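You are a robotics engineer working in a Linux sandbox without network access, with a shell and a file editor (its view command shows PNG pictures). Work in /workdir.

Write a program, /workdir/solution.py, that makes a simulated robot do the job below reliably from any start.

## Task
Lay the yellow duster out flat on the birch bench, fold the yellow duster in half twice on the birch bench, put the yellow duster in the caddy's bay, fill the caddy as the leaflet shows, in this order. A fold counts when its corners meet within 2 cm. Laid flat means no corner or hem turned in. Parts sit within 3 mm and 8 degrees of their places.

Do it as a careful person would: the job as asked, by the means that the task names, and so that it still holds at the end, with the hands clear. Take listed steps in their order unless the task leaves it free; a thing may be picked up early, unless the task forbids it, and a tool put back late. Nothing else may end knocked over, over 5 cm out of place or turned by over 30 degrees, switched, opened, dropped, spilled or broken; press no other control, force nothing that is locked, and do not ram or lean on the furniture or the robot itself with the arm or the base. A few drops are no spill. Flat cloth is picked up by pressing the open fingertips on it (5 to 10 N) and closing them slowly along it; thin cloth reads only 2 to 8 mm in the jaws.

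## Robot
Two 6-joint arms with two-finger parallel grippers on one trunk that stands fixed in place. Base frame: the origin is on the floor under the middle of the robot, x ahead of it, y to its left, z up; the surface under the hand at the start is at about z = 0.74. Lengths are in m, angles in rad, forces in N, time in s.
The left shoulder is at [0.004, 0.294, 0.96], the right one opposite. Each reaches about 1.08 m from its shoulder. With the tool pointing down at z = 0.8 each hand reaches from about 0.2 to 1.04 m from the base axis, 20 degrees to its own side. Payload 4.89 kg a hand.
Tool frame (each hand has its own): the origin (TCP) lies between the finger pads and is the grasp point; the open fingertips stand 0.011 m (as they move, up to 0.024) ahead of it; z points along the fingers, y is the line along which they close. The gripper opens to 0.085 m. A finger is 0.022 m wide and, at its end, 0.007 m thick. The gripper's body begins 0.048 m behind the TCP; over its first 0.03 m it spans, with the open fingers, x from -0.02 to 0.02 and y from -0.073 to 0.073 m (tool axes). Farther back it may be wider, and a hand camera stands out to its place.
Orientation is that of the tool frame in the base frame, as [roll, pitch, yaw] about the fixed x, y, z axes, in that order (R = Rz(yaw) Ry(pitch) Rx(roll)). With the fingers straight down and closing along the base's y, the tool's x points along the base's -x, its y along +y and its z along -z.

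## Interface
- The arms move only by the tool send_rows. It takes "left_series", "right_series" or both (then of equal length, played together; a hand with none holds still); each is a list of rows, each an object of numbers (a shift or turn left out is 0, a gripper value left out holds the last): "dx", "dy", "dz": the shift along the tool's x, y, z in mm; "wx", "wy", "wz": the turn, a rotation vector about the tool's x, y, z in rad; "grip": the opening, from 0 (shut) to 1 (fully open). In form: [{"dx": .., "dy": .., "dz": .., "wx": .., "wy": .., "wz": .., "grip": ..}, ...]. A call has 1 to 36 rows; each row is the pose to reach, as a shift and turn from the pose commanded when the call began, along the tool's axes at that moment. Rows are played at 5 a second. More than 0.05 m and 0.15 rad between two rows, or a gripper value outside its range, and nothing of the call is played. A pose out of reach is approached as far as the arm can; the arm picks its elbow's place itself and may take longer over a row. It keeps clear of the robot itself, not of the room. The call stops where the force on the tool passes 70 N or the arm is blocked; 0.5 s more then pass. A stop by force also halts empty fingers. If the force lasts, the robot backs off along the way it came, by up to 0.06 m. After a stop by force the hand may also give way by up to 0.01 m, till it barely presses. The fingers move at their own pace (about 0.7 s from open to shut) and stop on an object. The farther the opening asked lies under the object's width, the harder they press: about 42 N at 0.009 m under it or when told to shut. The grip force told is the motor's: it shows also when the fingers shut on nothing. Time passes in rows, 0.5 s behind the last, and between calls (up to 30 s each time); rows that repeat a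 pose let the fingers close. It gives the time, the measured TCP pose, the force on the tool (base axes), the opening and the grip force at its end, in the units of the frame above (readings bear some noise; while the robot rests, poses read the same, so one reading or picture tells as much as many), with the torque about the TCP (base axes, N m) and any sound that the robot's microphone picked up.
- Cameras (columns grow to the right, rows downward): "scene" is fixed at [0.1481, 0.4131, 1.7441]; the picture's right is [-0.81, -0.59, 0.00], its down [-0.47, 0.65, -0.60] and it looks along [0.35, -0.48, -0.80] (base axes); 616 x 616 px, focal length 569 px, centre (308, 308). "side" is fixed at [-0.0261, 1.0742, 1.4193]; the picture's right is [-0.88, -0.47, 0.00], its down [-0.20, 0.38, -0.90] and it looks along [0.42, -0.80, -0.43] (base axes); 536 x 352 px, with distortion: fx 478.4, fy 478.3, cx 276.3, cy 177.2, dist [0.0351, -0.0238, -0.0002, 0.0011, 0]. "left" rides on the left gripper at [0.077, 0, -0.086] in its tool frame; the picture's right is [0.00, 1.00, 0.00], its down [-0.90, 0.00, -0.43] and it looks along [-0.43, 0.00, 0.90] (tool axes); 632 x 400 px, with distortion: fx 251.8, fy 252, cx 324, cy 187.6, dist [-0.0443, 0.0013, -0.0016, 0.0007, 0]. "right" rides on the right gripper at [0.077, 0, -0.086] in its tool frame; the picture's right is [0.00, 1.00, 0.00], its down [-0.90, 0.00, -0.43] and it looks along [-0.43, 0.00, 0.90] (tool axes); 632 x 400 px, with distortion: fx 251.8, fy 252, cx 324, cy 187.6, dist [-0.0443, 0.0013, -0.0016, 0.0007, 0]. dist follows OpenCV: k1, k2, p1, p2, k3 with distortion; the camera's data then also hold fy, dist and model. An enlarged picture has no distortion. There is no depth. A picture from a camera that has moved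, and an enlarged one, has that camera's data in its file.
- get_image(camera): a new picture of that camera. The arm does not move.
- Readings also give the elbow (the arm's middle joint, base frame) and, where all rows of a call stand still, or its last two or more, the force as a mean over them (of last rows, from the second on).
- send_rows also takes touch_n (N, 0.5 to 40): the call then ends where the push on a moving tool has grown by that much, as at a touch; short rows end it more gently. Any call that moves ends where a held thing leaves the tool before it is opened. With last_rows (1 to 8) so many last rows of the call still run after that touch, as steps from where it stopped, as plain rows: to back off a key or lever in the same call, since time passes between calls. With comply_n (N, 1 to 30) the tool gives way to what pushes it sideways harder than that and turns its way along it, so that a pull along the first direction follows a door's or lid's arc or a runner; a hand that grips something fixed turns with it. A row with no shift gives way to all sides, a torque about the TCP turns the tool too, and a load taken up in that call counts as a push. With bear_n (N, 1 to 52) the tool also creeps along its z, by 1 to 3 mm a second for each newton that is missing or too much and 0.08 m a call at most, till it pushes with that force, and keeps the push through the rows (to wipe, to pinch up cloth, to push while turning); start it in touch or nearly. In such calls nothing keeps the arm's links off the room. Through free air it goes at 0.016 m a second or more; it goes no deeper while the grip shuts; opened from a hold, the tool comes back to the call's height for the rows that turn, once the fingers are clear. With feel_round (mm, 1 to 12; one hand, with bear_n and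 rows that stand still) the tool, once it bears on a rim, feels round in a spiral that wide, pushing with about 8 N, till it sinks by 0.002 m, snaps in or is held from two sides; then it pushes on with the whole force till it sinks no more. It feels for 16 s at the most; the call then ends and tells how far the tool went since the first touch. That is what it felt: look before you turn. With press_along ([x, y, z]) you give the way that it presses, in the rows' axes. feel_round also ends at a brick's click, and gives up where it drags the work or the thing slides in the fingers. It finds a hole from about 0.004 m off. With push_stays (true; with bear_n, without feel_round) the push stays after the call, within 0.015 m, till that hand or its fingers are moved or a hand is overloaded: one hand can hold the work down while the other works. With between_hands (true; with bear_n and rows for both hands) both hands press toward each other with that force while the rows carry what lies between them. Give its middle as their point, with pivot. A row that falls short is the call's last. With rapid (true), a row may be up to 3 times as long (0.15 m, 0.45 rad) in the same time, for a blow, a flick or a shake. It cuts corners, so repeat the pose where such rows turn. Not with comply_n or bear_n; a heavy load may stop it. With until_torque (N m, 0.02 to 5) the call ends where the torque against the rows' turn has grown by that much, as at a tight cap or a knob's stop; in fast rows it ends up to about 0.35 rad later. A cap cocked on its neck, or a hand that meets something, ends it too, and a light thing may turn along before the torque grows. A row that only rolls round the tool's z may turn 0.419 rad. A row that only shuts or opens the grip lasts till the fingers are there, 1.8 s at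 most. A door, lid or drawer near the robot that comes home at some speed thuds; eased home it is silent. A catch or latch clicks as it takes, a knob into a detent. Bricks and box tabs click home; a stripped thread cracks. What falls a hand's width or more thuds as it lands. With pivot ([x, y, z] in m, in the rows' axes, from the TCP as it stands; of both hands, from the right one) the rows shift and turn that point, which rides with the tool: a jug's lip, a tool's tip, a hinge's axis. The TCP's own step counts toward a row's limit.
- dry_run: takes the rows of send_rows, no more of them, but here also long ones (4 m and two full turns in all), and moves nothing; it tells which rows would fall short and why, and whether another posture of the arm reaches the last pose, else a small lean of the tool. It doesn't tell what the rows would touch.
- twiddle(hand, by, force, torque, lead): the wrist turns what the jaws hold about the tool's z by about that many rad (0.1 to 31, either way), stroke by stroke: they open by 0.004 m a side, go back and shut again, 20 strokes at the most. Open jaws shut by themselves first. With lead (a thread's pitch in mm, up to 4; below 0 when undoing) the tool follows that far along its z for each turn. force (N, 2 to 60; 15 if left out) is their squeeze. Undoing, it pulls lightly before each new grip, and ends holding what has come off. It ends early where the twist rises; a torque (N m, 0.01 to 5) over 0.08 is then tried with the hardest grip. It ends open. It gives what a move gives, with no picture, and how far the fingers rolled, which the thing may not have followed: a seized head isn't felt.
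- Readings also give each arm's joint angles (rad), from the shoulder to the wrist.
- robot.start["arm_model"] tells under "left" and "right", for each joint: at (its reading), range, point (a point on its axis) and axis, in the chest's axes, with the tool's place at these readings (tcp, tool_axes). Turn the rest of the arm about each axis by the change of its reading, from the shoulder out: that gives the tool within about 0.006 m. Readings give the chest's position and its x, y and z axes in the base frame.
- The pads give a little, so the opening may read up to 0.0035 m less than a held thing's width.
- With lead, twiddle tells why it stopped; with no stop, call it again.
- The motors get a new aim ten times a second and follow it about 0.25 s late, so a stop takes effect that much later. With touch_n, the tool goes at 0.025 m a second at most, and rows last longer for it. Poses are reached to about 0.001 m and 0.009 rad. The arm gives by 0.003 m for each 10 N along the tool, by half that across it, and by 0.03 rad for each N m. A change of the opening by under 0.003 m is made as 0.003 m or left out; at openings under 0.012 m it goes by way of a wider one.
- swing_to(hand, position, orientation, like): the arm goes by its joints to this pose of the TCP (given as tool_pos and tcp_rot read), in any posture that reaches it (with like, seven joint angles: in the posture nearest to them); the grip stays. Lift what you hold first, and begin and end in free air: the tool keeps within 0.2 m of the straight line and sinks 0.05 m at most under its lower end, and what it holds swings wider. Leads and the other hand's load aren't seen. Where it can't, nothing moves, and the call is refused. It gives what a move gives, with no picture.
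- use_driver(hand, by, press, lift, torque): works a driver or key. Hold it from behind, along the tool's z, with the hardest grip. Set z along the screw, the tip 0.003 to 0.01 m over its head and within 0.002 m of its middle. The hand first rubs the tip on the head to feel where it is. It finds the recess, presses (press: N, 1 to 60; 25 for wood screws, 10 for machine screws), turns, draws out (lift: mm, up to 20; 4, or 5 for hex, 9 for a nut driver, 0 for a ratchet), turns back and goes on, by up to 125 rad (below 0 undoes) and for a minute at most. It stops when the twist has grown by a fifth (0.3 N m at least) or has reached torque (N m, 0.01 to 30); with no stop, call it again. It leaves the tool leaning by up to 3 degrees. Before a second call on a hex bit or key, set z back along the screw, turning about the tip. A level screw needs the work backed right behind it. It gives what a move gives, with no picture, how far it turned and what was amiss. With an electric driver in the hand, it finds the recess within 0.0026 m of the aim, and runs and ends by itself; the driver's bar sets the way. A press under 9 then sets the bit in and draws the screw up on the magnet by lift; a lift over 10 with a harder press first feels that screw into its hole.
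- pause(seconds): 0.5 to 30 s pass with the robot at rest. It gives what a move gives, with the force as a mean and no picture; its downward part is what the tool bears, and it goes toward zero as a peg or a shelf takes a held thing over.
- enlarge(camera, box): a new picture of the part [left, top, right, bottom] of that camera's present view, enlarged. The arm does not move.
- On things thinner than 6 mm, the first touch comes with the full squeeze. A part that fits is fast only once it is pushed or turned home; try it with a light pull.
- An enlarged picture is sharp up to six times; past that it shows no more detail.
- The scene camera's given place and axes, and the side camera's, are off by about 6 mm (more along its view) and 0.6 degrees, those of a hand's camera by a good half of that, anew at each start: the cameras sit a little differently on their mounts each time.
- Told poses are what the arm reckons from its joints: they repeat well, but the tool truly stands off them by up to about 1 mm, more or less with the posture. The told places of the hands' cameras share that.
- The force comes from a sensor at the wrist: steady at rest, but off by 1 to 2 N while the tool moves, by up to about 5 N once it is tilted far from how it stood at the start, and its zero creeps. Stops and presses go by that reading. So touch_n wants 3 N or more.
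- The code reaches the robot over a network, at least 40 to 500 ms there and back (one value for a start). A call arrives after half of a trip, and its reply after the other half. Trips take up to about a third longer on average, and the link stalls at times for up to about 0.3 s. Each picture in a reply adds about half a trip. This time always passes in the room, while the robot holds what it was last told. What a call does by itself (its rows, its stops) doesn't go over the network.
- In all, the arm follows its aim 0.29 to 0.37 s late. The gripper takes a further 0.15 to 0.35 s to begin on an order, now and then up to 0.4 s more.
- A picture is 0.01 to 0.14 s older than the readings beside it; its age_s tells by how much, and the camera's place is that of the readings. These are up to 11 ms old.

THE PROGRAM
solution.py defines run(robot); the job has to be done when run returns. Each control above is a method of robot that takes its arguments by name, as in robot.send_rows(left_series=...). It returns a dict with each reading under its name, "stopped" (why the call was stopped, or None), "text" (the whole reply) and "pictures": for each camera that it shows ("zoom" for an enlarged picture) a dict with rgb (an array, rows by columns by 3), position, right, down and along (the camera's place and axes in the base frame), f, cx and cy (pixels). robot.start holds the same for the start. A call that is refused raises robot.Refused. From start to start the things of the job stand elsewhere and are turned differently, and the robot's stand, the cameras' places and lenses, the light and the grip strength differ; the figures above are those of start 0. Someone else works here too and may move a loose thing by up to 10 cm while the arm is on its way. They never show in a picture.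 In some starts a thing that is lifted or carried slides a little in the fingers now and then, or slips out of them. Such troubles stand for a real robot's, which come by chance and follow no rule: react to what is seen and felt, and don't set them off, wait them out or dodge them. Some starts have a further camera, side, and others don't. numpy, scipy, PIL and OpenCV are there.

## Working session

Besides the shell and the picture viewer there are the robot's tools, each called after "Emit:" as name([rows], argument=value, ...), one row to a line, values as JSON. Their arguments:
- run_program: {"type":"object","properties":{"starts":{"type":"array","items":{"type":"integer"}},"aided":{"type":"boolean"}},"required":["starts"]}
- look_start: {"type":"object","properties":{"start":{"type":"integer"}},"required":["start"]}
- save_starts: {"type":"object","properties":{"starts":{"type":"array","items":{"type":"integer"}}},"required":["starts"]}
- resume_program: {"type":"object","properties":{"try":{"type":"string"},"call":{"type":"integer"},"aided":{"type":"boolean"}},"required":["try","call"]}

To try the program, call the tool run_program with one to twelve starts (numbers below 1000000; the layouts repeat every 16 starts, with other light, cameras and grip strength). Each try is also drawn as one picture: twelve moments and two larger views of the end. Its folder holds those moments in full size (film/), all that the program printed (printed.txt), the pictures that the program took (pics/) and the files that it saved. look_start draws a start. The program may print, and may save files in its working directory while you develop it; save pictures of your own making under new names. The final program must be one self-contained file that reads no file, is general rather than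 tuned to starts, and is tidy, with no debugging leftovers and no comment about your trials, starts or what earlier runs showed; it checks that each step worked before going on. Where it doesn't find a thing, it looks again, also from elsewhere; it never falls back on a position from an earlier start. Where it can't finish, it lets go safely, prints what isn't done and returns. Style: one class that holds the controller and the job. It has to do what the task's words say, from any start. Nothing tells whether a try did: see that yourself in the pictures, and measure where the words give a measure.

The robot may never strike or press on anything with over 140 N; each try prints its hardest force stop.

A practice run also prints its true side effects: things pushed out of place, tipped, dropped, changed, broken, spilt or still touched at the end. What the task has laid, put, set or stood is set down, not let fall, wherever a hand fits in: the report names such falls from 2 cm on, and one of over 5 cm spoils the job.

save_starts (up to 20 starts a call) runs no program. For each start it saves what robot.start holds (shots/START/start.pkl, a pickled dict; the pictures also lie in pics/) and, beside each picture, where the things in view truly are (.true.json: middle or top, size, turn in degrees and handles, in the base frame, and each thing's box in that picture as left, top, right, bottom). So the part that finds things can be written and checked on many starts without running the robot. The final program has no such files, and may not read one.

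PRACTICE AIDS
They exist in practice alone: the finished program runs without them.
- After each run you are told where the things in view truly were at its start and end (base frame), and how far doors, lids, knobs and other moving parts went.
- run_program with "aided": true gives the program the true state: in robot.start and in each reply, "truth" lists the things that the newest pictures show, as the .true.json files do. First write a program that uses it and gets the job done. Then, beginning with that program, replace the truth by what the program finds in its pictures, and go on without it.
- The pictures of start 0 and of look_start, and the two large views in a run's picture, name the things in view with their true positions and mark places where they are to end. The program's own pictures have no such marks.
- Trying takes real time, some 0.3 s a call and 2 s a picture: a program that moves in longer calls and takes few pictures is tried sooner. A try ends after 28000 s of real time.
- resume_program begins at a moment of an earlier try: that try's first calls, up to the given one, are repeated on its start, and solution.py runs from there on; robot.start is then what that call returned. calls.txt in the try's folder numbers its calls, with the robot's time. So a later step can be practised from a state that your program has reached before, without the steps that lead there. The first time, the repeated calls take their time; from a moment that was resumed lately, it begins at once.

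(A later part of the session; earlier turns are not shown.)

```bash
        hang, bay, ways = DUSTER / 2 - BITE, on_caddy(self.caddy, BAY_MIDDLE)[:2], []
        for drag, side, tilt, up in itertools.product(self.caddy[2] + np.arange(4) * np.pi / 2, (-1, 1), (0.6, 0.45, 0.3), (0.012, 0.018)):
            course = ((0.19, hang + 0.05, 0), (0.12, hang, tilt / 3), (0.06, 0.07, tilt), (0.02, 0.02 + up, tilt), (0, up, tilt))
            poses = self.unwound("left", [tip_pose(at_height(bay + (hang - DUSTER / 4 - back) * way(drag), BAY_FLOOR + height),
                                                   drag + side * np.pi / 2, -lean * way(drag), 0) for back, height, lean in course])
            tail = bay + turned(plan_grid((-0.16, -0.08), (-0.09, 0.081), 0.02).reshape(-1, 2), drag)
            room = self.room_gap(at_height(tail, BENCH + 0.065)).min()
            if min(self.leeway({"left": poses}, 0.02).min(), room - 0.006) > 0.004:
                ways.append((50 * up - tilt + 0.05 * side + 0.1 * abs(poses[0][3]) - 20 * min(room, 0.03), poses))
        for _, poses in sorted(ways, key=lambda choice: choice[0]):
            if self.within_reach({"left": poses}, 0.02):
                self.log('bay', _, poses[-1], len(ways))  # dev
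                return poses
        raise RuntimeError("the hand has no room to put the duster in the bay")

    def stow(self, duster):
        """Take the folded duster by its overhanging fold, and lay it in the bay."""
        corners, outward = from_left(duster.corners)
        self.log('plan', 'B')  # dev
        if not self.take_edge(corners[:2].mean(0), outward, 0.018):
            return False
        self.lead({"left": [tip_pose(self.tips("left") + at_height(-back * outward, up), self.aim["left"][3], -lean * outward, 0)
                            for back, up, lean in ((0, 0.04, 0.9), (0.03, 0.12, 0.3), (0.05, 0.22, 0))]}, 0.12)
        self.duster = corners.mean(0)
        dots = on_caddy(self.caddy, DOT_PLACES.mean(0))
        self.face("left", dots + (0, 0.16, 0), 0.44)
        if not self.sight_caddy(self.look("left", box_round(dots, (0.15, 0.15, 0)))):
            self.log('TROUBLE caddy unseen')  # dev
            self.find_caddy("right")
            self.travel({"right": self.parked("right")})
        if not self.holding(["left"]):
            self.set_grip(["left"], [PINCH])
            return False
        poses = self.way_into_bay()
        self.travel({"left": raised(poses[0], 0.06)})
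        self.lead({"left": poses}, 0.1)
        self.peek('bay')  # dev
        self.leave_edge()
        self.duster = on_caddy(self.caddy, BAY_MIDDLE)[:2]
        return True

    def shows(self, duster, steps):
        """Whether the duster looks as it should after so many of its steps: laid flat, folded, folded again, put in the bay."""
        if not steps:
            return True
        shares, short, long, gap = LOOKS[steps - 1]
        pairs = zip((duster.share, duster.sides[0], duster.sides[1]), (shares, short, long))
        return (all(low < np.min(values) and np.max(values) < high for values, (low, high) in pairs) and duster.gap < gap
                and all(self.in_bay(corner) == (steps == 4) for corner in duster.tips))

    def do_duster(self):
        """Lay the duster flat, fold it twice and put it in the bay, anew where a step turns out badly; tells how many steps are done."""
        steps = strokes = misses = 0
        for rounds_left in range(ROUNDS, -1, -1):
            try:
                self.tag = 'it%d' % (ROUNDS - rounds_left)  # dev
                duster = self.see_duster()
                steps = next(number for number in (steps + 1, steps, 0) if self.shows(duster, number))
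                if self.shape_log(duster, steps): break  # dev
                if steps == 4 or not rounds_left:
                    break
                if steps < 2 and not strokes and duster.share > 0.925 and duster.gap < 0.02:
                    self.smooth(duster)
                    steps, strokes = 0, 1
                elif steps == 1 and strokes < 3 and abs(duster.skew) > 0.0065:
                    self.square(duster)
                    steps, strokes = 0, strokes + 1
                elif steps > 1 and not self.overhangs(duster):
                    self.slide_out(duster)
                else:
                    deeper, strokes = 0.006 * (misses % 3), 0
                    if steps < 2:
                        held = self.fold_once(duster, deeper) if steps else self.spread(duster, deeper)
                    else:
                        held = self.fold_again(duster) if steps == 2 else self.stow(duster)
                    misses = 0 if held else misses + 1
            except RuntimeError as trouble:
                self.log('TROUBLE', trouble)  # dev
                self.leave_cloth()
                misses += 1
        return steps
E
python3 - <<'E'
from ed import *
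sub('10_geom.py','''def lean_along(''','''def backed(pose, by):
    """A pose drawn back along the fingers."""
    return raised(pose, -by, axes_of(pose)[:, 2])


def lean_along(''')
sub('50_ctl.py','''    def off_by(''','''    def tips(self, hand):
        return backed(self.aim[hand], -tip_reach(self.opening[hand]))[:3]

    def off_by(''')
sub('50_ctl.py','''    def set_grip(''','''    def lead(self, goals, speed):
        """A move that has to get to its end."""
        if stopped := self.move(goals, speed):
            raise RuntimeError(f"the arms were stopped: {stopped}")

    def set_grip(''')
sub('55_room.py','''    def travel(self''','''    def within_reach(self, ways, opening):
        """Whether the robot, too, finds that the hands can get to the beginning of these ways and go along them."""
        try:
            legs = self.legs_to({hand: raised(poses[0], 0.02) for hand, poses in ways.items()}, opening)
        except RuntimeError:
            return False
        rows = {hand: np.vstack([*(leg[hand] for leg in legs), poses]) for hand, poses in ways.items()}
        text = self.robot.dry_run(**self.series(rows))["text"]  # dev
        if "fall short" in text: self.log('DRY', text[:200])  # dev
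        return "fall short" not in text  # dev
        return "fall short" not in self.robot.dry_run(**self.series(rows))["text"]

    def travel(self''')
sub('55_room.py','None if self.load else OPEN)','OPEN if self.opening[hand] else None)')
sub('55_room.py',"""            self.log('OFF', self.off_by(goals))
""","""            self.log('OFF', self.off_by(goals))  # dev
""")
sub('55_room.py',"""[len(s[1]) for s in sightings])
""","""[len(s[1]) for s in sightings])  # dev
""")
between('35_duster.py','# How it looks','def duster_cover','''OVERHANG = 0.032                   # how far it is slid over the bench's end, to be taken by its faces
BITE = 0.02                        # how deep the fingers take it there
MOSTLY_OPEN = 0.75                 # from this share of its area on, it is no longer laid on its other face
ROUNDS = 30                        # how often it is handled at the most

# How it looks after each step: the range of the share of its area that shows, of its short and of its long sides,
# and how much of a corner may be missing.
LOOKS = [((0.96, 1.05), (0.26, 0.285), (0.26, 0.285), 0.0085),
         ((0.47, 0.515), (0.128, 0.145), (0.255, 0.287), 0.012),
         ((0.225, 0.29), (0.115, 0.155), (0.125, 0.16), 0.028),
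         ((0.225, 0.295), (0.115, 0.155), (0.125, 0.162), 0.028)]


''')
between('35_duster.py','''        if 0.12 < length(span)''','''    chosen = []''','''        if 0.12 < length(span) < 1.08 * DUSTER:
            side = outline.take(np.arange(first, first + (last - first) % count), 0, mode="wrap")
            bulge = np.max((outline[first] - side) @ across(unit(span)))
            dislike = np.interp(heading(span), (-0.7, -0.3, 0.6, 1.2, 1.9, 2.5), (0.06, 0.03, 0.04, 0.18, 0.18, 0.09), period=2 * np.pi)
            hems.append((length(span) - 1.5 * bulge - dislike * (1 if duster.share < MOSTLY_OPEN else 3) + worth[first] + worth[last], first, last))
''')
sub('35_duster.py','''def four_corners(''','''def from_left(corners):
    """The four corners, beginning with those of the left side, and the direction in which that side looks."""
    corners = np.roll(corners, -np.argmax((corners + np.roll(corners, -1, 0))[:, 1]), 0)
    return corners, unit(corners[:2].sum(0) - corners[2:].sum(0))


def four_corners(''')
sub('35_duster.py','''    return SimpleNamespace(outline=outline, thickness''','''    DEBUG.update(cells=grid[mask], heights=heights[mask])  # dev
    return SimpleNamespace(outline=outline, thickness''')
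sub('35_duster.py',', cells=grid[mask], heights=heights[mask])\n\n\ndef corner',')\n\n\ndef corner')
sub('35_duster.py',"""def duster_cover""","""DEBUG = {}  # dev
def duster_cover""")
sub('00_head.py','import collections\n','')
sub('devlib.py',"T=s.true_stage(); s.peeking","d.__dict__.update(DEBUG); T=s.true_stage(); s.peeking")
s=open('src/70_fill.py').read()
import re
s=re.sub(r'^(\s+self\.(?:log|st|parts_log|part_log)\(.*)$',r'\1  # dev',s,flags=re.M)
open('src/70_fill.py','w').write(s)
sub('70_fill.py','part.foot, part.axis, part.fit = foot, axis, fit','part.foot, part.axis = foot, axis\n                part.fit = fit  # dev')
between('70_fill.py','    def check_sockets','    def put_back','''    def check_sockets(self):
        """Look at the caddy, and strike off the parts that don't stand in their sockets."""
        for _ in range(3):
            slants = turned(np.array([(0.15, 0.35), (-0.15, -0.35)]), self.caddy[2])
            views = self.look_round("right", on_caddy(self.caddy, (0, -0.1)), (0.11, 0.11, 0.02), 0.32, slants)
            if any([self.sight_caddy(view) for view in views]):
                break
            self.log("TROUBLE caddy unseen")  # dev
            self.find_caddy("right")
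        self.log("sockets", np.array([colour_fits(views, p.kind, [p.paint], p.foot[None], UP[None], 0.022)[0, 0] for p in self.parts if p.seated]).round(2))  # dev
        for part in self.parts:
            if part.seated and colour_fits(views, part.kind, [part.paint], part.foot[None], UP[None], 0.022)[0, 0] < part.kind.least_fit:
                part.seated, part.foot = False, None

''')
sub('40_parts.py','body="amber", grip=0.029,','body="amber", grip=0.029, least_fit=0.4,')
sub('40_parts.py','body="cream", grip=0.027,','body="cream", grip=0.027, least_fit=0.35,')
sub('40_parts.py','body="brush", grip=0.058,','body="brush", grip=0.058, least_fit=0.1,')
sub('40_parts.py','where the fingertips take it' if 0 else 'how far over the foot the fingertips take it.','how far over the foot the fingertips take it;\n# least_fit: how well its colours fit, at the least, when it stands in its socket.')
open('src/80_job.py','w').write('''
    # ------------------------------------------------------------ the whole job

    def work(self):
        """Do the steps in their order, each only after the one before it has turned out well."""
        self.survey()
        self.find_parts()
        self.log('surveyed')  # dev
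        self.steps = self.do_duster()
        self.log('RESULT', self.steps)  # dev
        if self.V.get('fill', 1e9) < self.robot.t: return  # dev
        if 'fill' in self.V: self.steps = 4  # dev
        if self.steps < 4:
            return
        for part in 2 * self.parts:
            if not part.seated:
                self.tag = part.paint  # dev
                self.seat(part)
        self.tag = 'end'  # dev
        self.check_sockets()
        self.log('end', ' | '.join(self.ptext(p) for p in self.parts))  # dev
        self.duster = on_caddy(self.caddy, BAY_MIDDLE)[:2]
        self.shape_log(self.see_duster(), 4)  # dev
        if not self.in_bay(self.see_duster().corners.mean(0)):
            self.steps = 3

    def stand_clear(self):
        """Set down what the hands still hold, and take them away from the things."""
        if self.load:
            self.put_back()
        if not all(self.opening.values()):
            self.leave_cloth()
        for hand in HANDS:
            self.travel({hand: self.parked(hand)}, OPEN)

    def run(self):
        for stage in (self.work, self.stand_clear):
            try:
                stage()
            except (RuntimeError, self.robot.Refused) as trouble:
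                self.log('TROUBLE stop', trouble)  # dev
                print(f"Stopped: {trouble}.")
        undone = [*DUSTER_STEPS[self.steps:], *(f"the {part.name} isn't in its socket" for part in self.parts if not part.seated)]
        self.log('RESULT', undone)  # dev
        print(f"Not done: {'; '.join(undone)}." if undone else "The duster lies folded in the bay and the caddy is filled.")
''')
sub('50_ctl.py','''        self.spine = 0.0            # the heading from its middle to its last fold
''','''        self.steps = 0              # how many of the duster's steps are done
''')
sub('50_ctl.py','''SimpleNamespace(paint=paint, kind=kind, socket=socket, foot=None, axis=UP, seated=False, tried=[])
                      for paint, kind, socket in PARTS]''','''SimpleNamespace(name=name, paint=paint, kind=kind, socket=socket, foot=None, axis=UP, seated=False, tried=[])
                      for name, paint, kind, socket in PARTS]''')
between('40_parts.py',"# In the leaflet's order",'def frames_toward','''# In the leaflet's order: name, colour, kind and the socket's place on the caddy.
PARTS = ([(f"{paint} stain bottle", paint, BOTTLE, (0.038 * (k - 2), -0.0558))
          for k, paint in enumerate(("pine", "cherry", "mahogany", "walnut", "ebony"))]
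         + [(name, paint, JAR, (0.048 * (k - 1), -0.1228))
            for k, (name, paint) in enumerate((("clear wax jar", "white"), ("dark wax jar", "dark"), ("gilt cream jar", "gilt")))]
         + [(name, "brush", BRUSH, (x, -0.1228)) for name, x in (("first brush", -0.0868), ("second brush", 0.0868))])


''')
sub('35_duster.py','''# How it looks''','''DUSTER_STEPS = ("the duster isn't laid flat", "the duster isn't folded", "the duster isn't folded a second time", "the duster isn't in the bay")
# How it looks''')
sub('devlib.py','duster=s.duster,spine=s.spine,','duster=s.duster,')
sub('devlib.py',"s.duster,s.spine=S.get('duster'),S.get('spine')","s.duster=S.get('duster')")
between('devlib.py','    def peek(s,name):','    def true_room','''    def peek(s, name):
        if not s.V.get('peek'): return
        tag = s.tag; s.tag = 'p' + name + tag; s.look('left'); s.tag = tag; s.corners_log(name)
    def corners_log(s, name):
        t = s.robot.thing('duster'); o = at_height(s.corner + (0, BENCH_SIZE[1]), BENCH)
        if t: s.log('C', name, ' '.join('(%.0f,%.0f,%.0f)' % tuple((np.array(p) - o) * 1000) for p in t['own_corners']), 'tips', ((s.tips('left') - o) * 1000).round(), 'w %.1f' % (s.width('left') * 1000))
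    def wipe(self,corner,outward):
        along=-across(outward)
        start=tip_pose(at_height(corner+0.028*outward+0.052*along,BENCH+0.012),heading(outward),(0,0),0.06)
        self.travel({'left':raised(start,0.03)},0.06); self.lead({'left':start},0.08)
        self.stroke({'left':at_height(0.0125*along,0)},(0.06,0.085),4,5); self.lead({'left':raised(self.aim['left'],0.05)},0.1)
''')
sub('devlib.py',"        return s.robot.t>s.V.get('limit',1e9)+(100 if steps>=2 else 0)","""        if steps>=2: s.corners_log(s.tag); s.log('   seen',((d.corners-s.corner-(0,BENCH_SIZE[1]))*1000).round().tolist())
        return s.robot.t>s.V.get('limit',1e9)+(220 if steps>=2 else 60 if steps==1 else 0)""")
E
cat > e21.py <<'E'
def run(robot):
    line=pop_variant(); j=Dev(robot); j.V=eval('dict(%s)'%line); j.log('VARIANT',line)
    try: j.run()
    except Exception as e:
        import traceback; j.log('ERR',traceback.format_exc())
E
cat > build.sh <<'E'
#!/bin/bash
# usage: build.sh [experiment.py]
cd /workdir/dev
if [ -n "$1" ]; then cat $(ls src/[0-8]*.py) devlib.py "$@" > ../solution.py; else cat src/*.py | grep -v '  # dev$' > ../solution.py; fi
cat $(ls src/[0-8]*.py) > lib.py
python3 -m py_compile ../solution.py && echo built $(wc -l < ../solution.py) lines $(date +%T)
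E
./build.sh e21.py; grep -n "self.log\|self.st(" src/70_fill.py | grep -v "# dev"; sed -n 30,108p src/30_caddy.py | grep -n "def "
```

```text
built 2057 lines 02:33:49
1:def likeness(contrast, expected):
7:def search_caddy(view, low, high):
28:def sight_dots(view, caddy):
35:        def tones_at(places):
38:        def rim_likeness(places):
59:def fit_caddy(sightings, caddy, mount=None):
64:    def misses(values):
73:    def costs(values):
```

```bash
cd /workdir/dev; ls; ls src; wc -l src/*; cat build.sh; cat e21.py; cat mock.py
```

```text
base.py
build.sh
cal6.py
chk_ik.py
cl0.py
col.py
d11.py
d6.pkl
devlib.py
dv.py
e1.py
e10.py
e11.py
e12.py
e13.py
e14.py
e15.py
e16.py
e17.py
e18.py
e19.py
e2.py
e20.py
e21.py
e3.py
e4.py
e5.py
e6.py
e7.py
e8.py
e9.py
ed.py
f1.py
feat1.pkl
lg.sh
lib.py
log.txt
m1.py
m2.py
mock.py
old_60_cloth.txt
p1.py
p2.py
p3.py
p4.py
p5.py
p6.py
p7.py
p8.py
probe_all.pkl
quarter.pkl
queue.txt
r1.py
r2.py
r3.py
r4.py
room.py
s1.py
sm.py
src
src_bak1
src_bak2
src_bak3
src_bak4
src_bak5
start.pkl
t1.py
t10.py
t11.py
t12.py
t13.py
t14.py
t15.py
t16.py
t17.py
t18.py
t19.py
t2.py
t20.py
t21.py
t22.py
t23.py
t24.py
t3.py
t30.py
t31.py
t32.py
t33.py
t34.py
t4.py
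t40.py
t41.py
t42.py
t43.py
t44.py
t45.py
t46.py
t47.py
t48.py
t5.py
t6.py
t7.py
t8.py
t9.py
tones.pkl
v1.py
vc.py
vf.py
vl.py
vl2.py
vp.py
vs.py
vz.py
00_head.py
10_geom.py
20_cam.py
25_paint.py
27_room.py
30_caddy.py
35_duster.py
40_parts.py
50_ctl.py
55_room.py
60_cloth.py
70_fill.py
80_job.py
90_run.py
    24 src/00_head.py
   159 src/10_geom.py
    65 src/20_cam.py
    92 src/25_paint.py
    65 src/27_room.py
   108 src/30_caddy.py
   109 src/35_duster.py
   167 src/40_parts.py
   164 src/50_ctl.py
   216 src/55_room.py
   440 src/60_cloth.py
   283 src/70_fill.py
    45 src/80_job.py
     4 src/90_run.py
  1941 total
#!/bin/bash
# usage: build.sh [experiment.py]
cd /workdir/dev
if [ -n "$1" ]; then cat $(ls src/[0-8]*.py) devlib.py "$@" > ../solution.py; else cat src/*.py | grep -v '  # dev$' > ../solution.py; fi
cat $(ls src/[0-8]*.py) > lib.py
python3 -m py_compile ../solution.py && echo built $(wc -l < ../solution.py) lines $(date +%T)
def run(robot):
    line=pop_variant(); j=Dev(robot); j.V=eval('dict(%s)'%line); j.log('VARIANT',line)
    try: j.run()
    except Exception as e:
        import traceback; j.log('ERR',traceback.format_exc())
from t12 import *
class M(R):
    def __init__(s,k):
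        super().__init__(k); s.state=dict(s.start); s.t=0; s.cmd={h:(np.array(s.start[h+'_tool_pos']),Rotation.from_euler('xyz',s.start[h+'_tcp_rot'])) for h in HANDS}
    def send_rows(s,**k):
        for h in HANDS:
            rows=k.get(h+'_series')
            if not rows: continue
            p,r=s.cmd[h]; lp,lr=p,r
            for row in rows:
                q=p+r.apply([row['dx'],row['dy'],row['dz']])/1000; w=r*Rotation.from_rotvec([row['wx'],row['wy'],row['wz']])
                assert length(q-lp)<=.05 and (lr.inv()*w).magnitude()<=.15,('row too long',length(q-lp),(lr.inv()*w).magnitude())
                lp,lr=q,w
                if 'grip' in row: s.state[h+'_grip_width']=max(row['grip']*OPEN,.003)
            s.cmd[h]=lp,lr; s.state[h+'_tool_pos']=lp; s.state[h+'_tcp_rot']=lr.as_euler('xyz'); n=len(rows)
        s.t+=n*.2+.7
        return {**s.state,'stopped':None,'text':'time_s','time_s':s.t}
```

```bash
cd /workdir/dev; cat src/60_cloth*
```

```text
    # ------------------------------------------------------------ carrying cloth by pinches

    @staticmethod
    def hands_at(plan, stations):
        """The poses of a plan's hands at stations.

        A station is the place between their fingertips, the heading and length of their line, and their lean backward.
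        """
        return {hand: np.array([tip_pose((*((x, y) + side * gap / 2 * way(line)), z), line + plan.twists[hand],
                                         -side * plan.splays[hand] * way(line) - (tilt, 0), 0)
                                for x, y, z, line, gap, tilt in stations])
                for hand, side in zip(HANDS, (1, -1)) if hand in plan.pinches}

    @staticmethod
    def laying(plan, gap):
        """The stations of a plan's course, each given by how far it is before and above the end, and by its lean."""
        return [(*(plan.end + (-back, 0, up)), plan.line, gap, tilt) for back, up, tilt in plan.course]

    def pinch_choices(self, hand, holds):
        """Places, poses and costs of the ways in which a hand can pinch at one of these holds (place, yaw, cost)."""
        choices = [(at_height(place, BAY_FLOOR if self.in_bay(place) else BENCH), yaw + turn, cost + abs(lean), lean)
                   for place, yaw, cost in holds for turn in (0, np.pi) for lean in (0, -0.25, 0.25, -0.45, 0.45, -0.6, 0.6, -0.75, 0.75)]
        poses = self.unwound(hand, [tip_pose(place + at_height(0.006 * np.sign(lean) * way(yaw), 0.005 + 0.011 * abs(np.sin(lean))),
                                             yaw, lean * way(yaw), PINCH) for place, yaw, _, lean in choices])
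        clear = np.minimum(self.clearance(hand, poses, PINCH), self.clearance(hand, raised(poses, 0.06), PINCH)) > 0.004
        return (np.array([choice[0] for choice in choices])[clear], poses[clear],
                np.array([choice[2] for choice in choices])[clear])

    def two_hand_plans(self, holds, ends, folding=False):
        """Ways for the two hands to take cloth by two holds to one of the ends, with their costs.

        An end is the place between the hands, the heading from the first hold to the second, some courses and a cost.
        While their fingers close, the hands draw nearer so as not to tug at each other's cloth.
        """
        for order in ((0, 1), (1, 0)):
            places, poses, costs = zip(*(self.pinch_choices(hand, holds[number]) for hand, number in zip(HANDS, order)))
            if not all(map(len, poses)):
                continue
            between = None
            for end, line, courses, cost in ends:
                line = line + np.pi * order[1]
                turn = wrap(line - heading(places[0][0] - places[1][0]))
                if abs(turn) > 2.1 or np.sin(line) < -0.4:
                    continue
                between = self.apart(*poses, PINCH, crosswise=True) if between is None else between
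                left, right = (np.where(np.abs(poses[k][:, 3] + turn - self.pan(hand, end)) < 2.8, costs[k], np.inf)
                               for k, hand in enumerate(HANDS))
                total = left[:, None] + right + 0.2 * abs(turn) + np.where(between > 0.008, -8 * np.minimum(between, 0.04), np.inf)
                for i, j in zip(*np.unravel_index(np.argsort(total, axis=None)[:8], total.shape)):
                    pinches, pair = {"left": poses[0][i], "right": poses[1][j]}, np.array([places[0][i], places[1][j]])
                    closing = at_height(across(way([pose[3] for pose in pinches.values()])), 0)
                    nearer = np.clip(length(pair[0] - pair[1]) / 2 - 0.04, 0, PINCH / 2)
                    shifts = nearer * closing * np.sum(closing * unit(pair[::-1] - pair), 1, keepdims=True)
                    span = np.subtract(*(pair + shifts))
                    yield SimpleNamespace(pinches=pinches, shifts=dict(zip(HANDS, shifts)), middle=(pair + shifts).mean(0),
                                          first=heading(span), line=heading(span) + wrap(line - heading(span)), gap=length(span),
                                          end=end, courses=courses, folding=folding, cost=cost + total[i, j])

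    def one_hand_plans(self, holds, end, turn, course):
        """Ways for the left hand to take cloth by a hold along a course to an end, turning it on the way."""
        for place, pose, cost in zip(*self.pinch_choices("left", holds)):
            if abs(pose[3] + turn - self.pan("left", end)) < 2.8:
                yield SimpleNamespace(pinches={"left": pose}, shifts={"left": np.zeros(3)}, middle=place, first=0, line=turn, gap=0,
                                      end=end, courses=[course], folding=False, cost=cost + 0.1 * abs(pose[3]))

    def best_plan(self, plans):
        """The cheapest of these plans for which there is a clear way, or None."""
        return next((plan for plan in sorted(plans, key=lambda plan: plan.cost)[:70] if plan.cost < np.inf and self.plan_way(plan)), None)

    @staticmethod
    def spreading(plan):
        """How the hands shift while their fingers open on the cloth: if these open along their line, the inner ones draw it taut."""
        sides = (1, -1) if len(plan.pinches) == 2 else (0,)
        return {hand: (PINCH / 2 + 0.008) * abs(np.sin(plan.twists[hand])) * at_height(side * way(plan.line), np.sin(plan.splays[hand]))
                for hand, side in zip(plan.pinches, sides)}

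    def room_to_lay(self, plan, gap):
        """Whether the hands have room to lay the cloth with this gap between them, and to let it go."""
        ways = self.hands_at(plan, self.laying(plan, gap))
        opened = {hand: raised(ways[hand][-1], 1, shift - 0.005 * UP) for hand, shift in self.spreading(plan).items()}
        return self.leeway(ways, 0.02).min() > 0.006 and (plan.folding or self.leeway(opened, PINCH + 0.01).min() > 0.004)

    def plan_way(self, plan):
        """Complete a plan with a course, and the hands' way from the pinches to that; tells whether one is clear."""
        plan.twists = {hand: pose[3] - plan.first for hand, pose in plan.pinches.items()}
        for plan.course in plan.courses:
            lay = self.laying(plan, plan.gap)
            lifted = np.array([*plan.middle[:2], min(lay[0][2], BENCH + 0.2), plan.first, plan.gap, 0])
            over = np.linspace(lifted, lay[0], 2 + int(abs(plan.line - plan.first) / 0.35))
            free = {hand: [] for hand in plan.pinches}
            for splay in (0, 0.25, 0.5, 0.7) if plan.gap else (0,):
                plan.splays = dict.fromkeys(HANDS, splay)
                for hand, poses in self.hands_at(plan, lay).items():
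                    free[hand] += [splay] * int(self.clearance(hand, poses, 0.02).min() > 0.006)
            for splays in sorted(itertools.product(*free.values()), key=sum):
                plan.splays = dict(zip(free, splays))
                for stops in (over, over[1:]) if self.room_to_lay(plan, plan.gap) else ():
                    ways = {hand: np.vstack([raised(plan.pinches[hand], 1, plan.shifts[hand] + 0.03 * UP), poses])
                            for hand, poses in self.hands_at(plan, [*stops, *lay[1:]]).items()}
                    rows = self.rows_through(ways, 0.24, {hand: poses[0] for hand, poses in ways.items()})
                    if self.leeway(rows, 0.012).min() > 0.004 and self.within_reach(ways, PINCH):
                        plan.lift = {hand: poses[:1 + len(stops)] for hand, poses in ways.items()}
                        return True
        return False

    def stroke(self, shifts, openings, force=0, wait=3):
        """Shift the hands while the fingers go from one opening to another, pressing with this force."""
        progress = np.array([0] * wait + [*np.linspace(0, 1, max(round(np.ptp(openings) / 0.005) + 1, 9)), 1, 1])
        rows = {hand: [raised(self.aim[hand], share, shift) for share in [0, *progress[:-1]]] for hand, shift in shifts.items()}
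        return self.play(rows, np.interp(progress, (0, 1), openings), **({"bear_n": force} if force else {}))

    def holding(self, hands):
        return [hand for hand in hands if self.width(hand) > 0.0005]

    def pinch(self, plan):
        """Press the open fingertips on the cloth, close them along it and lift it a little; tells whether all hands hold some.

        A pinch that stays wide has caught a bridge of cloth, which is apt to slip; it is made anew.
        """
        hands = list(plan.pinches)
        self.travel({hand: raised(pose, 0.05) for hand, pose in plan.pinches.items()}, PINCH)
        for slide, force, last in ((0, 7, plan.folding), (0.004, 9, False), (-0.003, 6, True)):
            self.lead({hand: raised(plan.pinches[hand], -slide, unit(plan.shifts[hand])) for hand in hands}, 0.08)
            self.stroke({hand: plan.shifts[hand] for hand in hands}, (PINCH, 0), force, 6)
            first = [self.width(hand) for hand in hands]  # dev
            self.lead({hand: [raised(self.aim[hand], rise) for rise in (0.012, 0.025, 0.025)] for hand in hands}, 0.03)
            self.log('pinched', first, [self.width(hand) for hand in hands], None, hands)  # dev
            hands = [hand for hand in hands if not 0.0012 < self.width(hand) < (0.016 if last else 0.0065)]
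            if not hands:
                return True
            hands = list(plan.pinches) if last else hands
            self.lead({hand: raised(self.aim[hand], -0.023) for hand in hands}, 0.06)
            self.let_go({hand: -plan.shifts[hand] for hand in hands}, 0.07 if last else 0.01)
            if last:
                return False

    def let_go(self, shifts, rise=0.07):
        """Spread the pinched cloth flat under the fingertips, and lift the hands off it."""
        self.stroke(shifts, (0, PINCH + 0.01), 6)
        self.lead({hand: raised(self.aim[hand], rise) for hand in shifts}, 0.1)

    def stretch(self, plan):
        """Draw the hanging cloth taut between the hands."""
        gaps = [gap for gap in np.arange(plan.gap, min(plan.gap + 0.25, 1.3 * DUSTER), 0.01) if self.room_to_lay(plan, gap)]
        if len(gaps) > 1:
            self.move(self.hands_at(plan, self.laying(plan, max(gaps))[:1]), 0.012, touch_n=3)
            self.log('stretch', plan.gap, max(gaps), length(self.tips("left") - self.tips("right")))  # dev
            plan.gap = max(length(self.tips("left") - self.tips("right")) - 0.006, plan.gap)
            self.move(self.hands_at(plan, self.laying(plan, plan.gap)[:1]), 0.05)

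    def carry(self, plan):
        """Pinch the cloth, lift it, lay it down and let it go; tells whether the hands got hold of it."""
        hands = list(plan.pinches)
        self.note(pinches=plan.pinches, **getattr(plan, 'notes', {}))  # dev
        self.log('plan', 'cost', plan.cost, 'splay', plan.splays, 'first', plan.first, plan.end, 'course', plan.courses.index(plan.course), 'F' if plan.folding else 'r' if len(hands) == 1 else 'X' if plan.cost > 5 else 'E')  # dev
        if not self.pinch(plan):
            return False
        self.lead(plan.lift, 0.14)
        if len(self.holding(hands)) == 2 and not plan.folding:
            self.stretch(plan)
        stations = self.laying(plan, plan.gap)[1:]
        self.lead(self.hands_at(plan, stations if self.holding(hands) == hands else stations[-2:]), 0.12)
        self.duster = plan.end[:2] - (0.4 * min(plan.course[0][1], DUSTER), 0)
        if plan.folding:
            self.set_grip(hands, [0.016] * 3)
            self.lead({hand: backed(self.aim[hand], 0.05) for hand in hands}, 0.06)
        else:
            self.let_go(self.spreading(plan))
        return True

    def leave_cloth(self):
        """After a mishap, lay what the hands hold on the free part of the bench, and lift them clear."""
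        self.aim = {hand: self.measured(hand) for hand in HANDS}
        hands = [hand for hand in HANDS if self.opening[hand] == 0]
        if hands:
            middle = np.mean([self.tips(hand) for hand in hands], 0)
            end = np.array([self.corner[0] + 0.28, self.lane(0.3, DUSTER), BENCH + 0.02])
            stops = [middle + (0.03, 0, 0.04), at_height(middle + (0.06, 0, 0), BENCH + 0.3), end + (-0.15, 0, 0.28), end]
            starts = dict(self.aim)
            for stop in stops:
                self.move({hand: raised(starts[hand], 1, stop - middle) for hand in hands}, 0.12, **({"touch_n": 8} if stop is end else {}))
            self.set_grip(hands, [0.03] * 3)
            self.duster = end[:2] - (0.08, 0)
        self.move({hand: raised(self.aim[hand], np.clip(BENCH + 0.15 - self.aim[hand][2], 0, 1)) for hand in HANDS}, 0.1)

    # ------------------------------------------------------------ laying the duster flat

    def see_duster(self):
        """Find the duster, look at it from four sides and trace it; the caddy is sighted on the way."""
        for near in (self.duster, *(self.corner + offset for offset in ((0.22, 0.9), (0.22, 0.45), (0.45, 0.9)))):
            self.face("left", at_height(near, BENCH), 0.46)
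            grid = plan_grid(near - 0.32, near + 0.32, 0.002)
            cells = grid[largest_patch(ndimage.binary_closing(duster_cover(self.look("left"), grid, BENCH) > 0.4, iterations=2))]
            if len(cells) > 1500:
                break
        else:
            raise RuntimeError("the duster isn't to be seen")
        if near[1] < self.caddy[1] + 0.4:
            self.sight_caddy(self.look("left", box_round(on_caddy(self.caddy, DOT_PLACES.mean(0)), (0.15, 0.15, 0))))
        low, high = cells.min(0) - 0.015, cells.max(0) + 0.015
        self.duster = (low + high) / 2
        floor = BAY_FLOOR if self.in_bay(self.duster) else BENCH
        half = (high - low) / 2
        views = self.look_round("left", at_height(self.duster, floor + 0.01), (*half, 0.01), np.clip(2.7 * half.max(), 0.3, 0.43),
                                0.27 * way(np.radians([0, 90, 180, 270])))
        return trace_duster(views, plan_grid(low - 0.01, high + 0.01, 0.001), floor)

    def in_bay(self, places):
        offsets = turned(places - on_caddy(self.caddy, BAY_MIDDLE)[:2], -self.caddy[2])
        return np.all(np.abs(offsets) < np.add(BAY_HALF, 0.003))

    def lane(self, depth, width):
        """The y of the freest strip of bench of this size along its front edge, rather near the right arm."""
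        places = self.corner[1] + np.arange(0.72, 1.12, 0.005)
        strips = places[:, None, None] * (0, 1) + plan_grid((0, -width / 2), (depth + 0.01, width / 2 + 0.001), width / 20).reshape(-1, 2)
        points = at_height(strips + (self.corner[0], 0), BENCH + 0.003)
        gaps = np.min([self.room_gap(points), box_gap(points, at_height(self.caddy, BENCH), self.caddy[2], [*CADDY_HALF, 1])], (0, 2))
        return places[np.argmin(25 * np.maximum(0.045 - gaps, 0) + places)]

    def over_edge(self, hang, overturning, tilt=0.0, height=0.006):
        """Ends for cloth that hangs down so far: it is hung before the bench and drawn up over the edge, which turns its hem out.

        Their courses begin with the one that is farthest from the edge. Laying it on its other face costs something.
        """
        ends = []
        for short, aside in itertools.product((0, 0.025, 0.05, 0.08), (0, 0.02)):
            depth = hang + 0.025 - short
            end = np.array([self.corner[0] + depth, self.lane(depth + 0.015, DUSTER + 0.02) + aside, BENCH + height])
            courses = [[(depth - 0.06, hang + 0.01, lean), (depth + clear, hang + 0.01, lean), (depth + clear, 0.055, lean),
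                        (depth - 0.05, 0.045, max(lean / 2, tilt)), (0.04, 0.022, tilt), (0, 0, tilt)]
                       for clear, lean in ((0.045, 0.4), (0.04, 0.7), (0.025, 0.5), (0.02, 0.2))]
            ends += [(end, line, courses, 15 * short + 10 * aside + cost) for line, cost in ((np.pi / 2, 0), (-np.pi / 2, overturning))]
        return ends

    @staticmethod
    def holds_at(duster, point, sense, deeper):
        """Ways to pinch the cloth along its outline, just after a point of that (sense 1) or just before it (-1)."""
        holds = []
        for skip, cost in ((0.01, 0), (0.03, 0.8), (0.05, 1.1)):
            first, last = np.take(duster.outline, sorted(point + sense * round(run / STRIDE) for run in (skip, skip + PINCH)), 0, mode="wrap")
            inward = across(unit(last - first))
            holds += [((first + last) / 2 + (0.012 + deeper + 0.02 * abs(turn)) * inward, heading(inward) + turn, cost + 2 * abs(turn))
                      for turn in (0, -0.4, 0.4)]
        return holds

    def spread(self, duster, deeper):
        """Take the duster by the ends of its best hem and lay it down anew; else pull it to where both hands reach it."""
        for score, first, last in find_hems(duster)[:14]:
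            hang = np.hypot(DUSTER - 0.012, 0.7 * max(DUSTER - length(duster.outline[last] - duster.outline[first]), 0))
            holds = self.holds_at(duster, first, 1, deeper), self.holds_at(duster, last, -1, deeper)
            plan = self.best_plan(self.two_hand_plans(holds, self.over_edge(hang, 6 if duster.share < MOSTLY_OPEN else np.inf)))
            self.log('hem', round(score, 3), duster.outline[[first, last]].round(3).tolist(), plan and plan.cost)  # dev
            if plan:
                plan.notes = dict(hem=[(duster.outline[first],), (duster.outline[last],)])  # dev
                return self.carry(plan)
        angles, inward = corner_angles(duster.outline)
        end = np.array([self.corner[0] + 0.27, self.lane(0.27, 0.2), BENCH + 0.006])
        for point in np.argsort(angles + 30 * duster.thickness)[::4]:
            holds = self.holds_at(duster, point, 1, deeper) + self.holds_at(duster, point, -1, deeper)
            plan = self.best_plan(self.one_hand_plans(holds, end, wrap(np.pi - inward[point]), [(0.18, 0.3, 0), (0.04, 0.022, 0), (0, 0, 0)]))
            if plan:
                return self.carry(plan)
        raise RuntimeError("the duster lies where no hand can take it")

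    def tug(self, first, second, inward, reach):
        """Press the fingertips on the cloth next to two places, and draw each away from the other."""
        along = unit(second - first)
        holds = [[(place + inward + side * (0.01 + PINCH / 2) * along, heading(across(along)), 0)] for place, side in ((first, 1), (second, -1))]
        plans = [plan for plan in self.two_hand_plans(holds, [(first, heading(along), None, 0)]) if plan.cost < np.inf]
        if plans:
            plan = min(plans, key=lambda plan: plan.cost)
            self.travel({hand: raised(pose, 0.03) for hand, pose in plan.pinches.items()}, PINCH)
            self.lead(plan.pinches, 0.08)
            self.stroke({hand: -reach * unit(shift) for hand, shift in plan.shifts.items()}, (PINCH, PINCH), 6, 5)
            self.lead({hand: raised(self.aim[hand], 0.04) for hand in HANDS}, 0.1)
        self.log('tug', reach, len(plans))  # dev

    def smooth(self, duster):
        """Press the corners of the open duster flat, and draw its near and its far hem taut."""
        for first, second in duster.corners[np.argsort(duster.corners[:, 0])].reshape(2, 2, 2):
            self.tug(first, second, 0.012 * unit(2 * duster.corners.mean(0) - first - second), 0.016)

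    def square(self, duster):
        """Draw the open duster out along its shorter diagonal, for the corners of a rhombus wouldn't meet."""
        first, second = duster.tips[int(duster.skew > 0)::2]
        self.tug(first + 0.008 * unit(second - first), second + 0.008 * unit(first - second), 0, abs(duster.skew) / 4 + 0.001)

    # ------------------------------------------------------------ folding the duster and putting it away

    def fold_once(self, duster, deeper):
        """Halve the open duster: pinch it at the ends of the fold, lift it and lay it down with its hems toward the robot."""
        middles = (duster.corners + np.roll(duster.corners, 1, 0)) / 2
        ends, plans = self.over_edge(DUSTER / 2 + 0.01, 0, 0.6, 0.012)[:8], []
        for line in (middles[::2], middles[1::2]):
            holds = [[(place + (0.017 + deeper) * unit(other - place), heading(other - place), 0)] for place, other in (line, line[::-1])]
            plans += self.two_hand_plans(holds, ends, folding=True)
        plan = self.best_plan(plans)
        if not plan:
            raise RuntimeError("the hands have no room to fold the duster")
        return self.carry(plan)

    def overhangs(self, duster):
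        """Whether the folded duster's left side stands out over the bench's left end as it should."""
        corners, outward = from_left(duster.corners)
        x, y = corners[1] - self.corner - (0, BENCH_SIZE[1])
        return 0 < x < 0.09 and abs(y - OVERHANG - 0.002) < 0.009 and abs(outward[0]) < 0.1

    def slide_out(self, duster):
        """Press the fingertips on the folded duster and slide it partly over the bench's left end."""
        corners, outward = from_left(duster.corners)
        places = corners[:2].mean(0) - (OVERHANG + 0.022) * outward, self.corner + (0.105, BENCH_SIZE[1] - 0.022)
        start, end = (tip_pose(at_height(place, BENCH + 0.008), yaw, (0, 0), OPEN) for place, yaw in zip(places, (heading(outward), np.pi / 2)))
        self.log('plan', 's')  # dev
        self.travel({"left": raised(start, 0.04)}, OPEN)
        self.lead({"left": start}, 0.08)
        self.play({"left": [start] * 5 + [*self.rows_through({"left": end}, 0.09)["left"], end]}, bear_n=4)
        self.lead({"left": raised(self.aim["left"], 0.06)}, 0.12)
        self.duster = self.duster + end[:2] - start[:2]

    def take_edge(self, place, outward, thickness):
        """Take the cloth by its faces at a place of its overhanging edge; tells whether the hand holds it."""
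        lean, opening, yaw = 1.0, 0.035 + thickness, heading(outward) - np.pi / 2
        tip, under = at_height(place - BITE * outward, BENCH + 0.003), at_height(np.cos(lean) * outward, -np.sin(lean))
        wide = tip_pose(tip + (opening / 2 - thickness) * under, yaw, -lean * outward, opening)
        self.travel({"left": backed(wide, 0.04)}, opening)
        self.lead({"left": wide}, 0.06)
        self.stroke({"left": (tip_pose(tip, yaw, -lean * outward, 0) - wide)[:3]}, (opening, 0), wait=1)
        self.log('pinched', [self.width('left')] * 2)  # dev
        if not self.holding(["left"]):
            self.leave_edge()
            return False
        return True

    def leave_edge(self):
        """Open the leaning hand's upper finger, and draw the lower one out from under the cloth."""
        closing = axes_of(self.aim["left"])[:, 1]
        self.stroke({"left": 0.005 * np.sign(closing[2]) * closing}, (0, 0.016), wait=0)
        clear = backed(self.aim["left"], 0.035)
        self.lead({"left": [clear, raised(clear, 0.04)]}, 0.06)

    def fold_again(self, duster):
        """Take the halved duster's overhanging end, next to its loose corners, and turn it over onto the other end."""
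        corners, outward = from_left(duster.corners)
        inset = -self.V.get('ins', 35) / 1000 * across(outward)
        self.log('plan', 'G')  # dev
        if not self.take_edge(corners[1] + inset, outward, 0.007):
            return False
        start, goal = self.tips("left"), at_height(corners[2] + inset + (BITE + 0.005) * outward, BENCH + 0.012)
        self.lead({"left": [tip_pose(start + (goal - start) * (1 - np.cos(angle)) / 2 + 0.095 * np.sin(angle) * UP, self.aim["left"][3],
                                     np.interp(angle, (0.45, 2.7), (-1.0, 0.9)) * outward, 0) for angle in np.linspace(0, np.pi, 13)[1:]]}, 0.09)
        self.peek('laid')  # dev
        self.leave_edge()
        if self.V.get('wipe'): self.wipe(corners[2], outward)  # dev
        self.duster = corners[2:].mean(0) + DUSTER / 4 * outward
        return True

    def way_into_bay(self):
        """The best poses by which the left hand draws the hanging duster over the bay's rim and lays it in the bay."""
        hang, bay, ways = DUSTER / 2 - BITE, on_caddy(self.caddy, BAY_MIDDLE)[:2], []
        for drag, side, tilt, up in itertools.product(self.caddy[2] + np.arange(4) * np.pi / 2, (-1, 1), (0.6, 0.45, 0.3), (0.012, 0.018)):
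            course = ((0.19, hang + 0.05, 0), (0.12, hang, tilt / 3), (0.06, 0.07, tilt), (0.02, 0.02 + up, tilt), (0, up, tilt))
            poses = self.unwound("left", [tip_pose(at_height(bay + (hang - DUSTER / 4 - back) * way(drag), BAY_FLOOR + height),
                                                   drag + side * np.pi / 2, -lean * way(drag), 0) for back, height, lean in course])
            tail = bay + turned(plan_grid((-0.16, -0.08), (-0.09, 0.081), 0.02).reshape(-1, 2), drag)
            room = self.room_gap(at_height(tail, BENCH + 0.065)).min()
            if min(self.leeway({"left": poses}, 0.02).min(), room - 0.006) > 0.004:
                ways.append((50 * up - tilt + 0.05 * side + 0.1 * abs(poses[0][3]) - 20 * min(room, 0.03), poses))
        for _, poses in sorted(ways, key=lambda choice: choice[0]):
            if self.within_reach({"left": poses}, 0.02):
                self.log('bay', _, poses[-1], len(ways))  # dev
                return poses
        raise RuntimeError("the hand has no room to put the duster in the bay")

    def stow(self, duster):
        """Take the folded duster by its overhanging fold, and lay it in the bay."""
        corners, outward = from_left(duster.corners)
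        self.log('plan', 'B')  # dev
        if not self.take_edge(corners[:2].mean(0), outward, 0.018):
            return False
        self.lead({"left": [tip_pose(self.tips("left") + at_height(-back * outward, up), self.aim["left"][3], -lean * outward, 0)
                            for back, up, lean in ((0, 0.04, 0.9), (0.03, 0.12, 0.3), (0.05, 0.22, 0))]}, 0.12)
        self.duster = corners.mean(0)
        dots = on_caddy(self.caddy, DOT_PLACES.mean(0))
        self.face("left", dots + (0, 0.16, 0), 0.44)
        if not self.sight_caddy(self.look("left", box_round(dots, (0.15, 0.15, 0)))):
            self.log('TROUBLE caddy unseen')  # dev
            self.find_caddy("right")
            self.travel({"right": self.parked("right")})
        if not self.holding(["left"]):
            self.set_grip(["left"], [PINCH])
            return False
        poses = self.way_into_bay()
        self.travel({"left": raised(poses[0], 0.06)})
        self.lead({"left": poses}, 0.1)
        self.peek('bay')  # dev
        self.leave_edge()
        self.duster = on_caddy(self.caddy, BAY_MIDDLE)[:2]
        return True

    def shows(self, duster, steps):
        """Whether the duster looks as it should after so many of its steps: laid flat, folded, folded again, put in the bay."""
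        if not steps:
            return True
        shares, short, long, gap = LOOKS[steps - 1]
        pairs = zip((duster.share, duster.sides[0], duster.sides[1]), (shares, short, long))
        return (all(low < np.min(values) and np.max(values) < high for values, (low, high) in pairs) and duster.gap < gap
                and all(self.in_bay(corner) == (steps == 4) for corner in duster.tips))

    def do_duster(self):
        """Lay the duster flat, fold it twice and put it in the bay, anew where a step turns out badly; tells how many steps are done."""
        steps = strokes = misses = 0
        for rounds_left in range(ROUNDS, -1, -1):
            try:
                self.tag = 'it%d' % (ROUNDS - rounds_left)  # dev
                duster = self.see_duster()
                steps = next(number for number in (steps + 1, steps, 0) if self.shows(duster, number))
                if self.shape_log(duster, steps): break  # dev
                if steps == 4 or not rounds_left:
                    break
                if steps < 2 and not strokes and duster.share > 0.925 and duster.gap < 0.02:
                    self.smooth(duster)
                    steps, strokes = 0, 1
                elif steps == 1 and strokes < 3 and abs(duster.skew) > 0.0065:
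                    self.square(duster)
                    steps, strokes = 0, strokes + 1
                elif steps > 1 and not self.overhangs(duster):
                    self.slide_out(duster)
                else:
                    deeper, strokes = 0.006 * (misses % 3), 0
                    if steps < 2:
                        held = self.fold_once(duster, deeper) if steps else self.spread(duster, deeper)
                    else:
                        held = self.fold_again(duster) if steps == 2 else self.stow(duster)
                    misses = 0 if held else misses + 1
            except RuntimeError as trouble:
                self.log('TROUBLE', trouble)  # dev
                self.leave_cloth()
                misses += 1
        return steps
```

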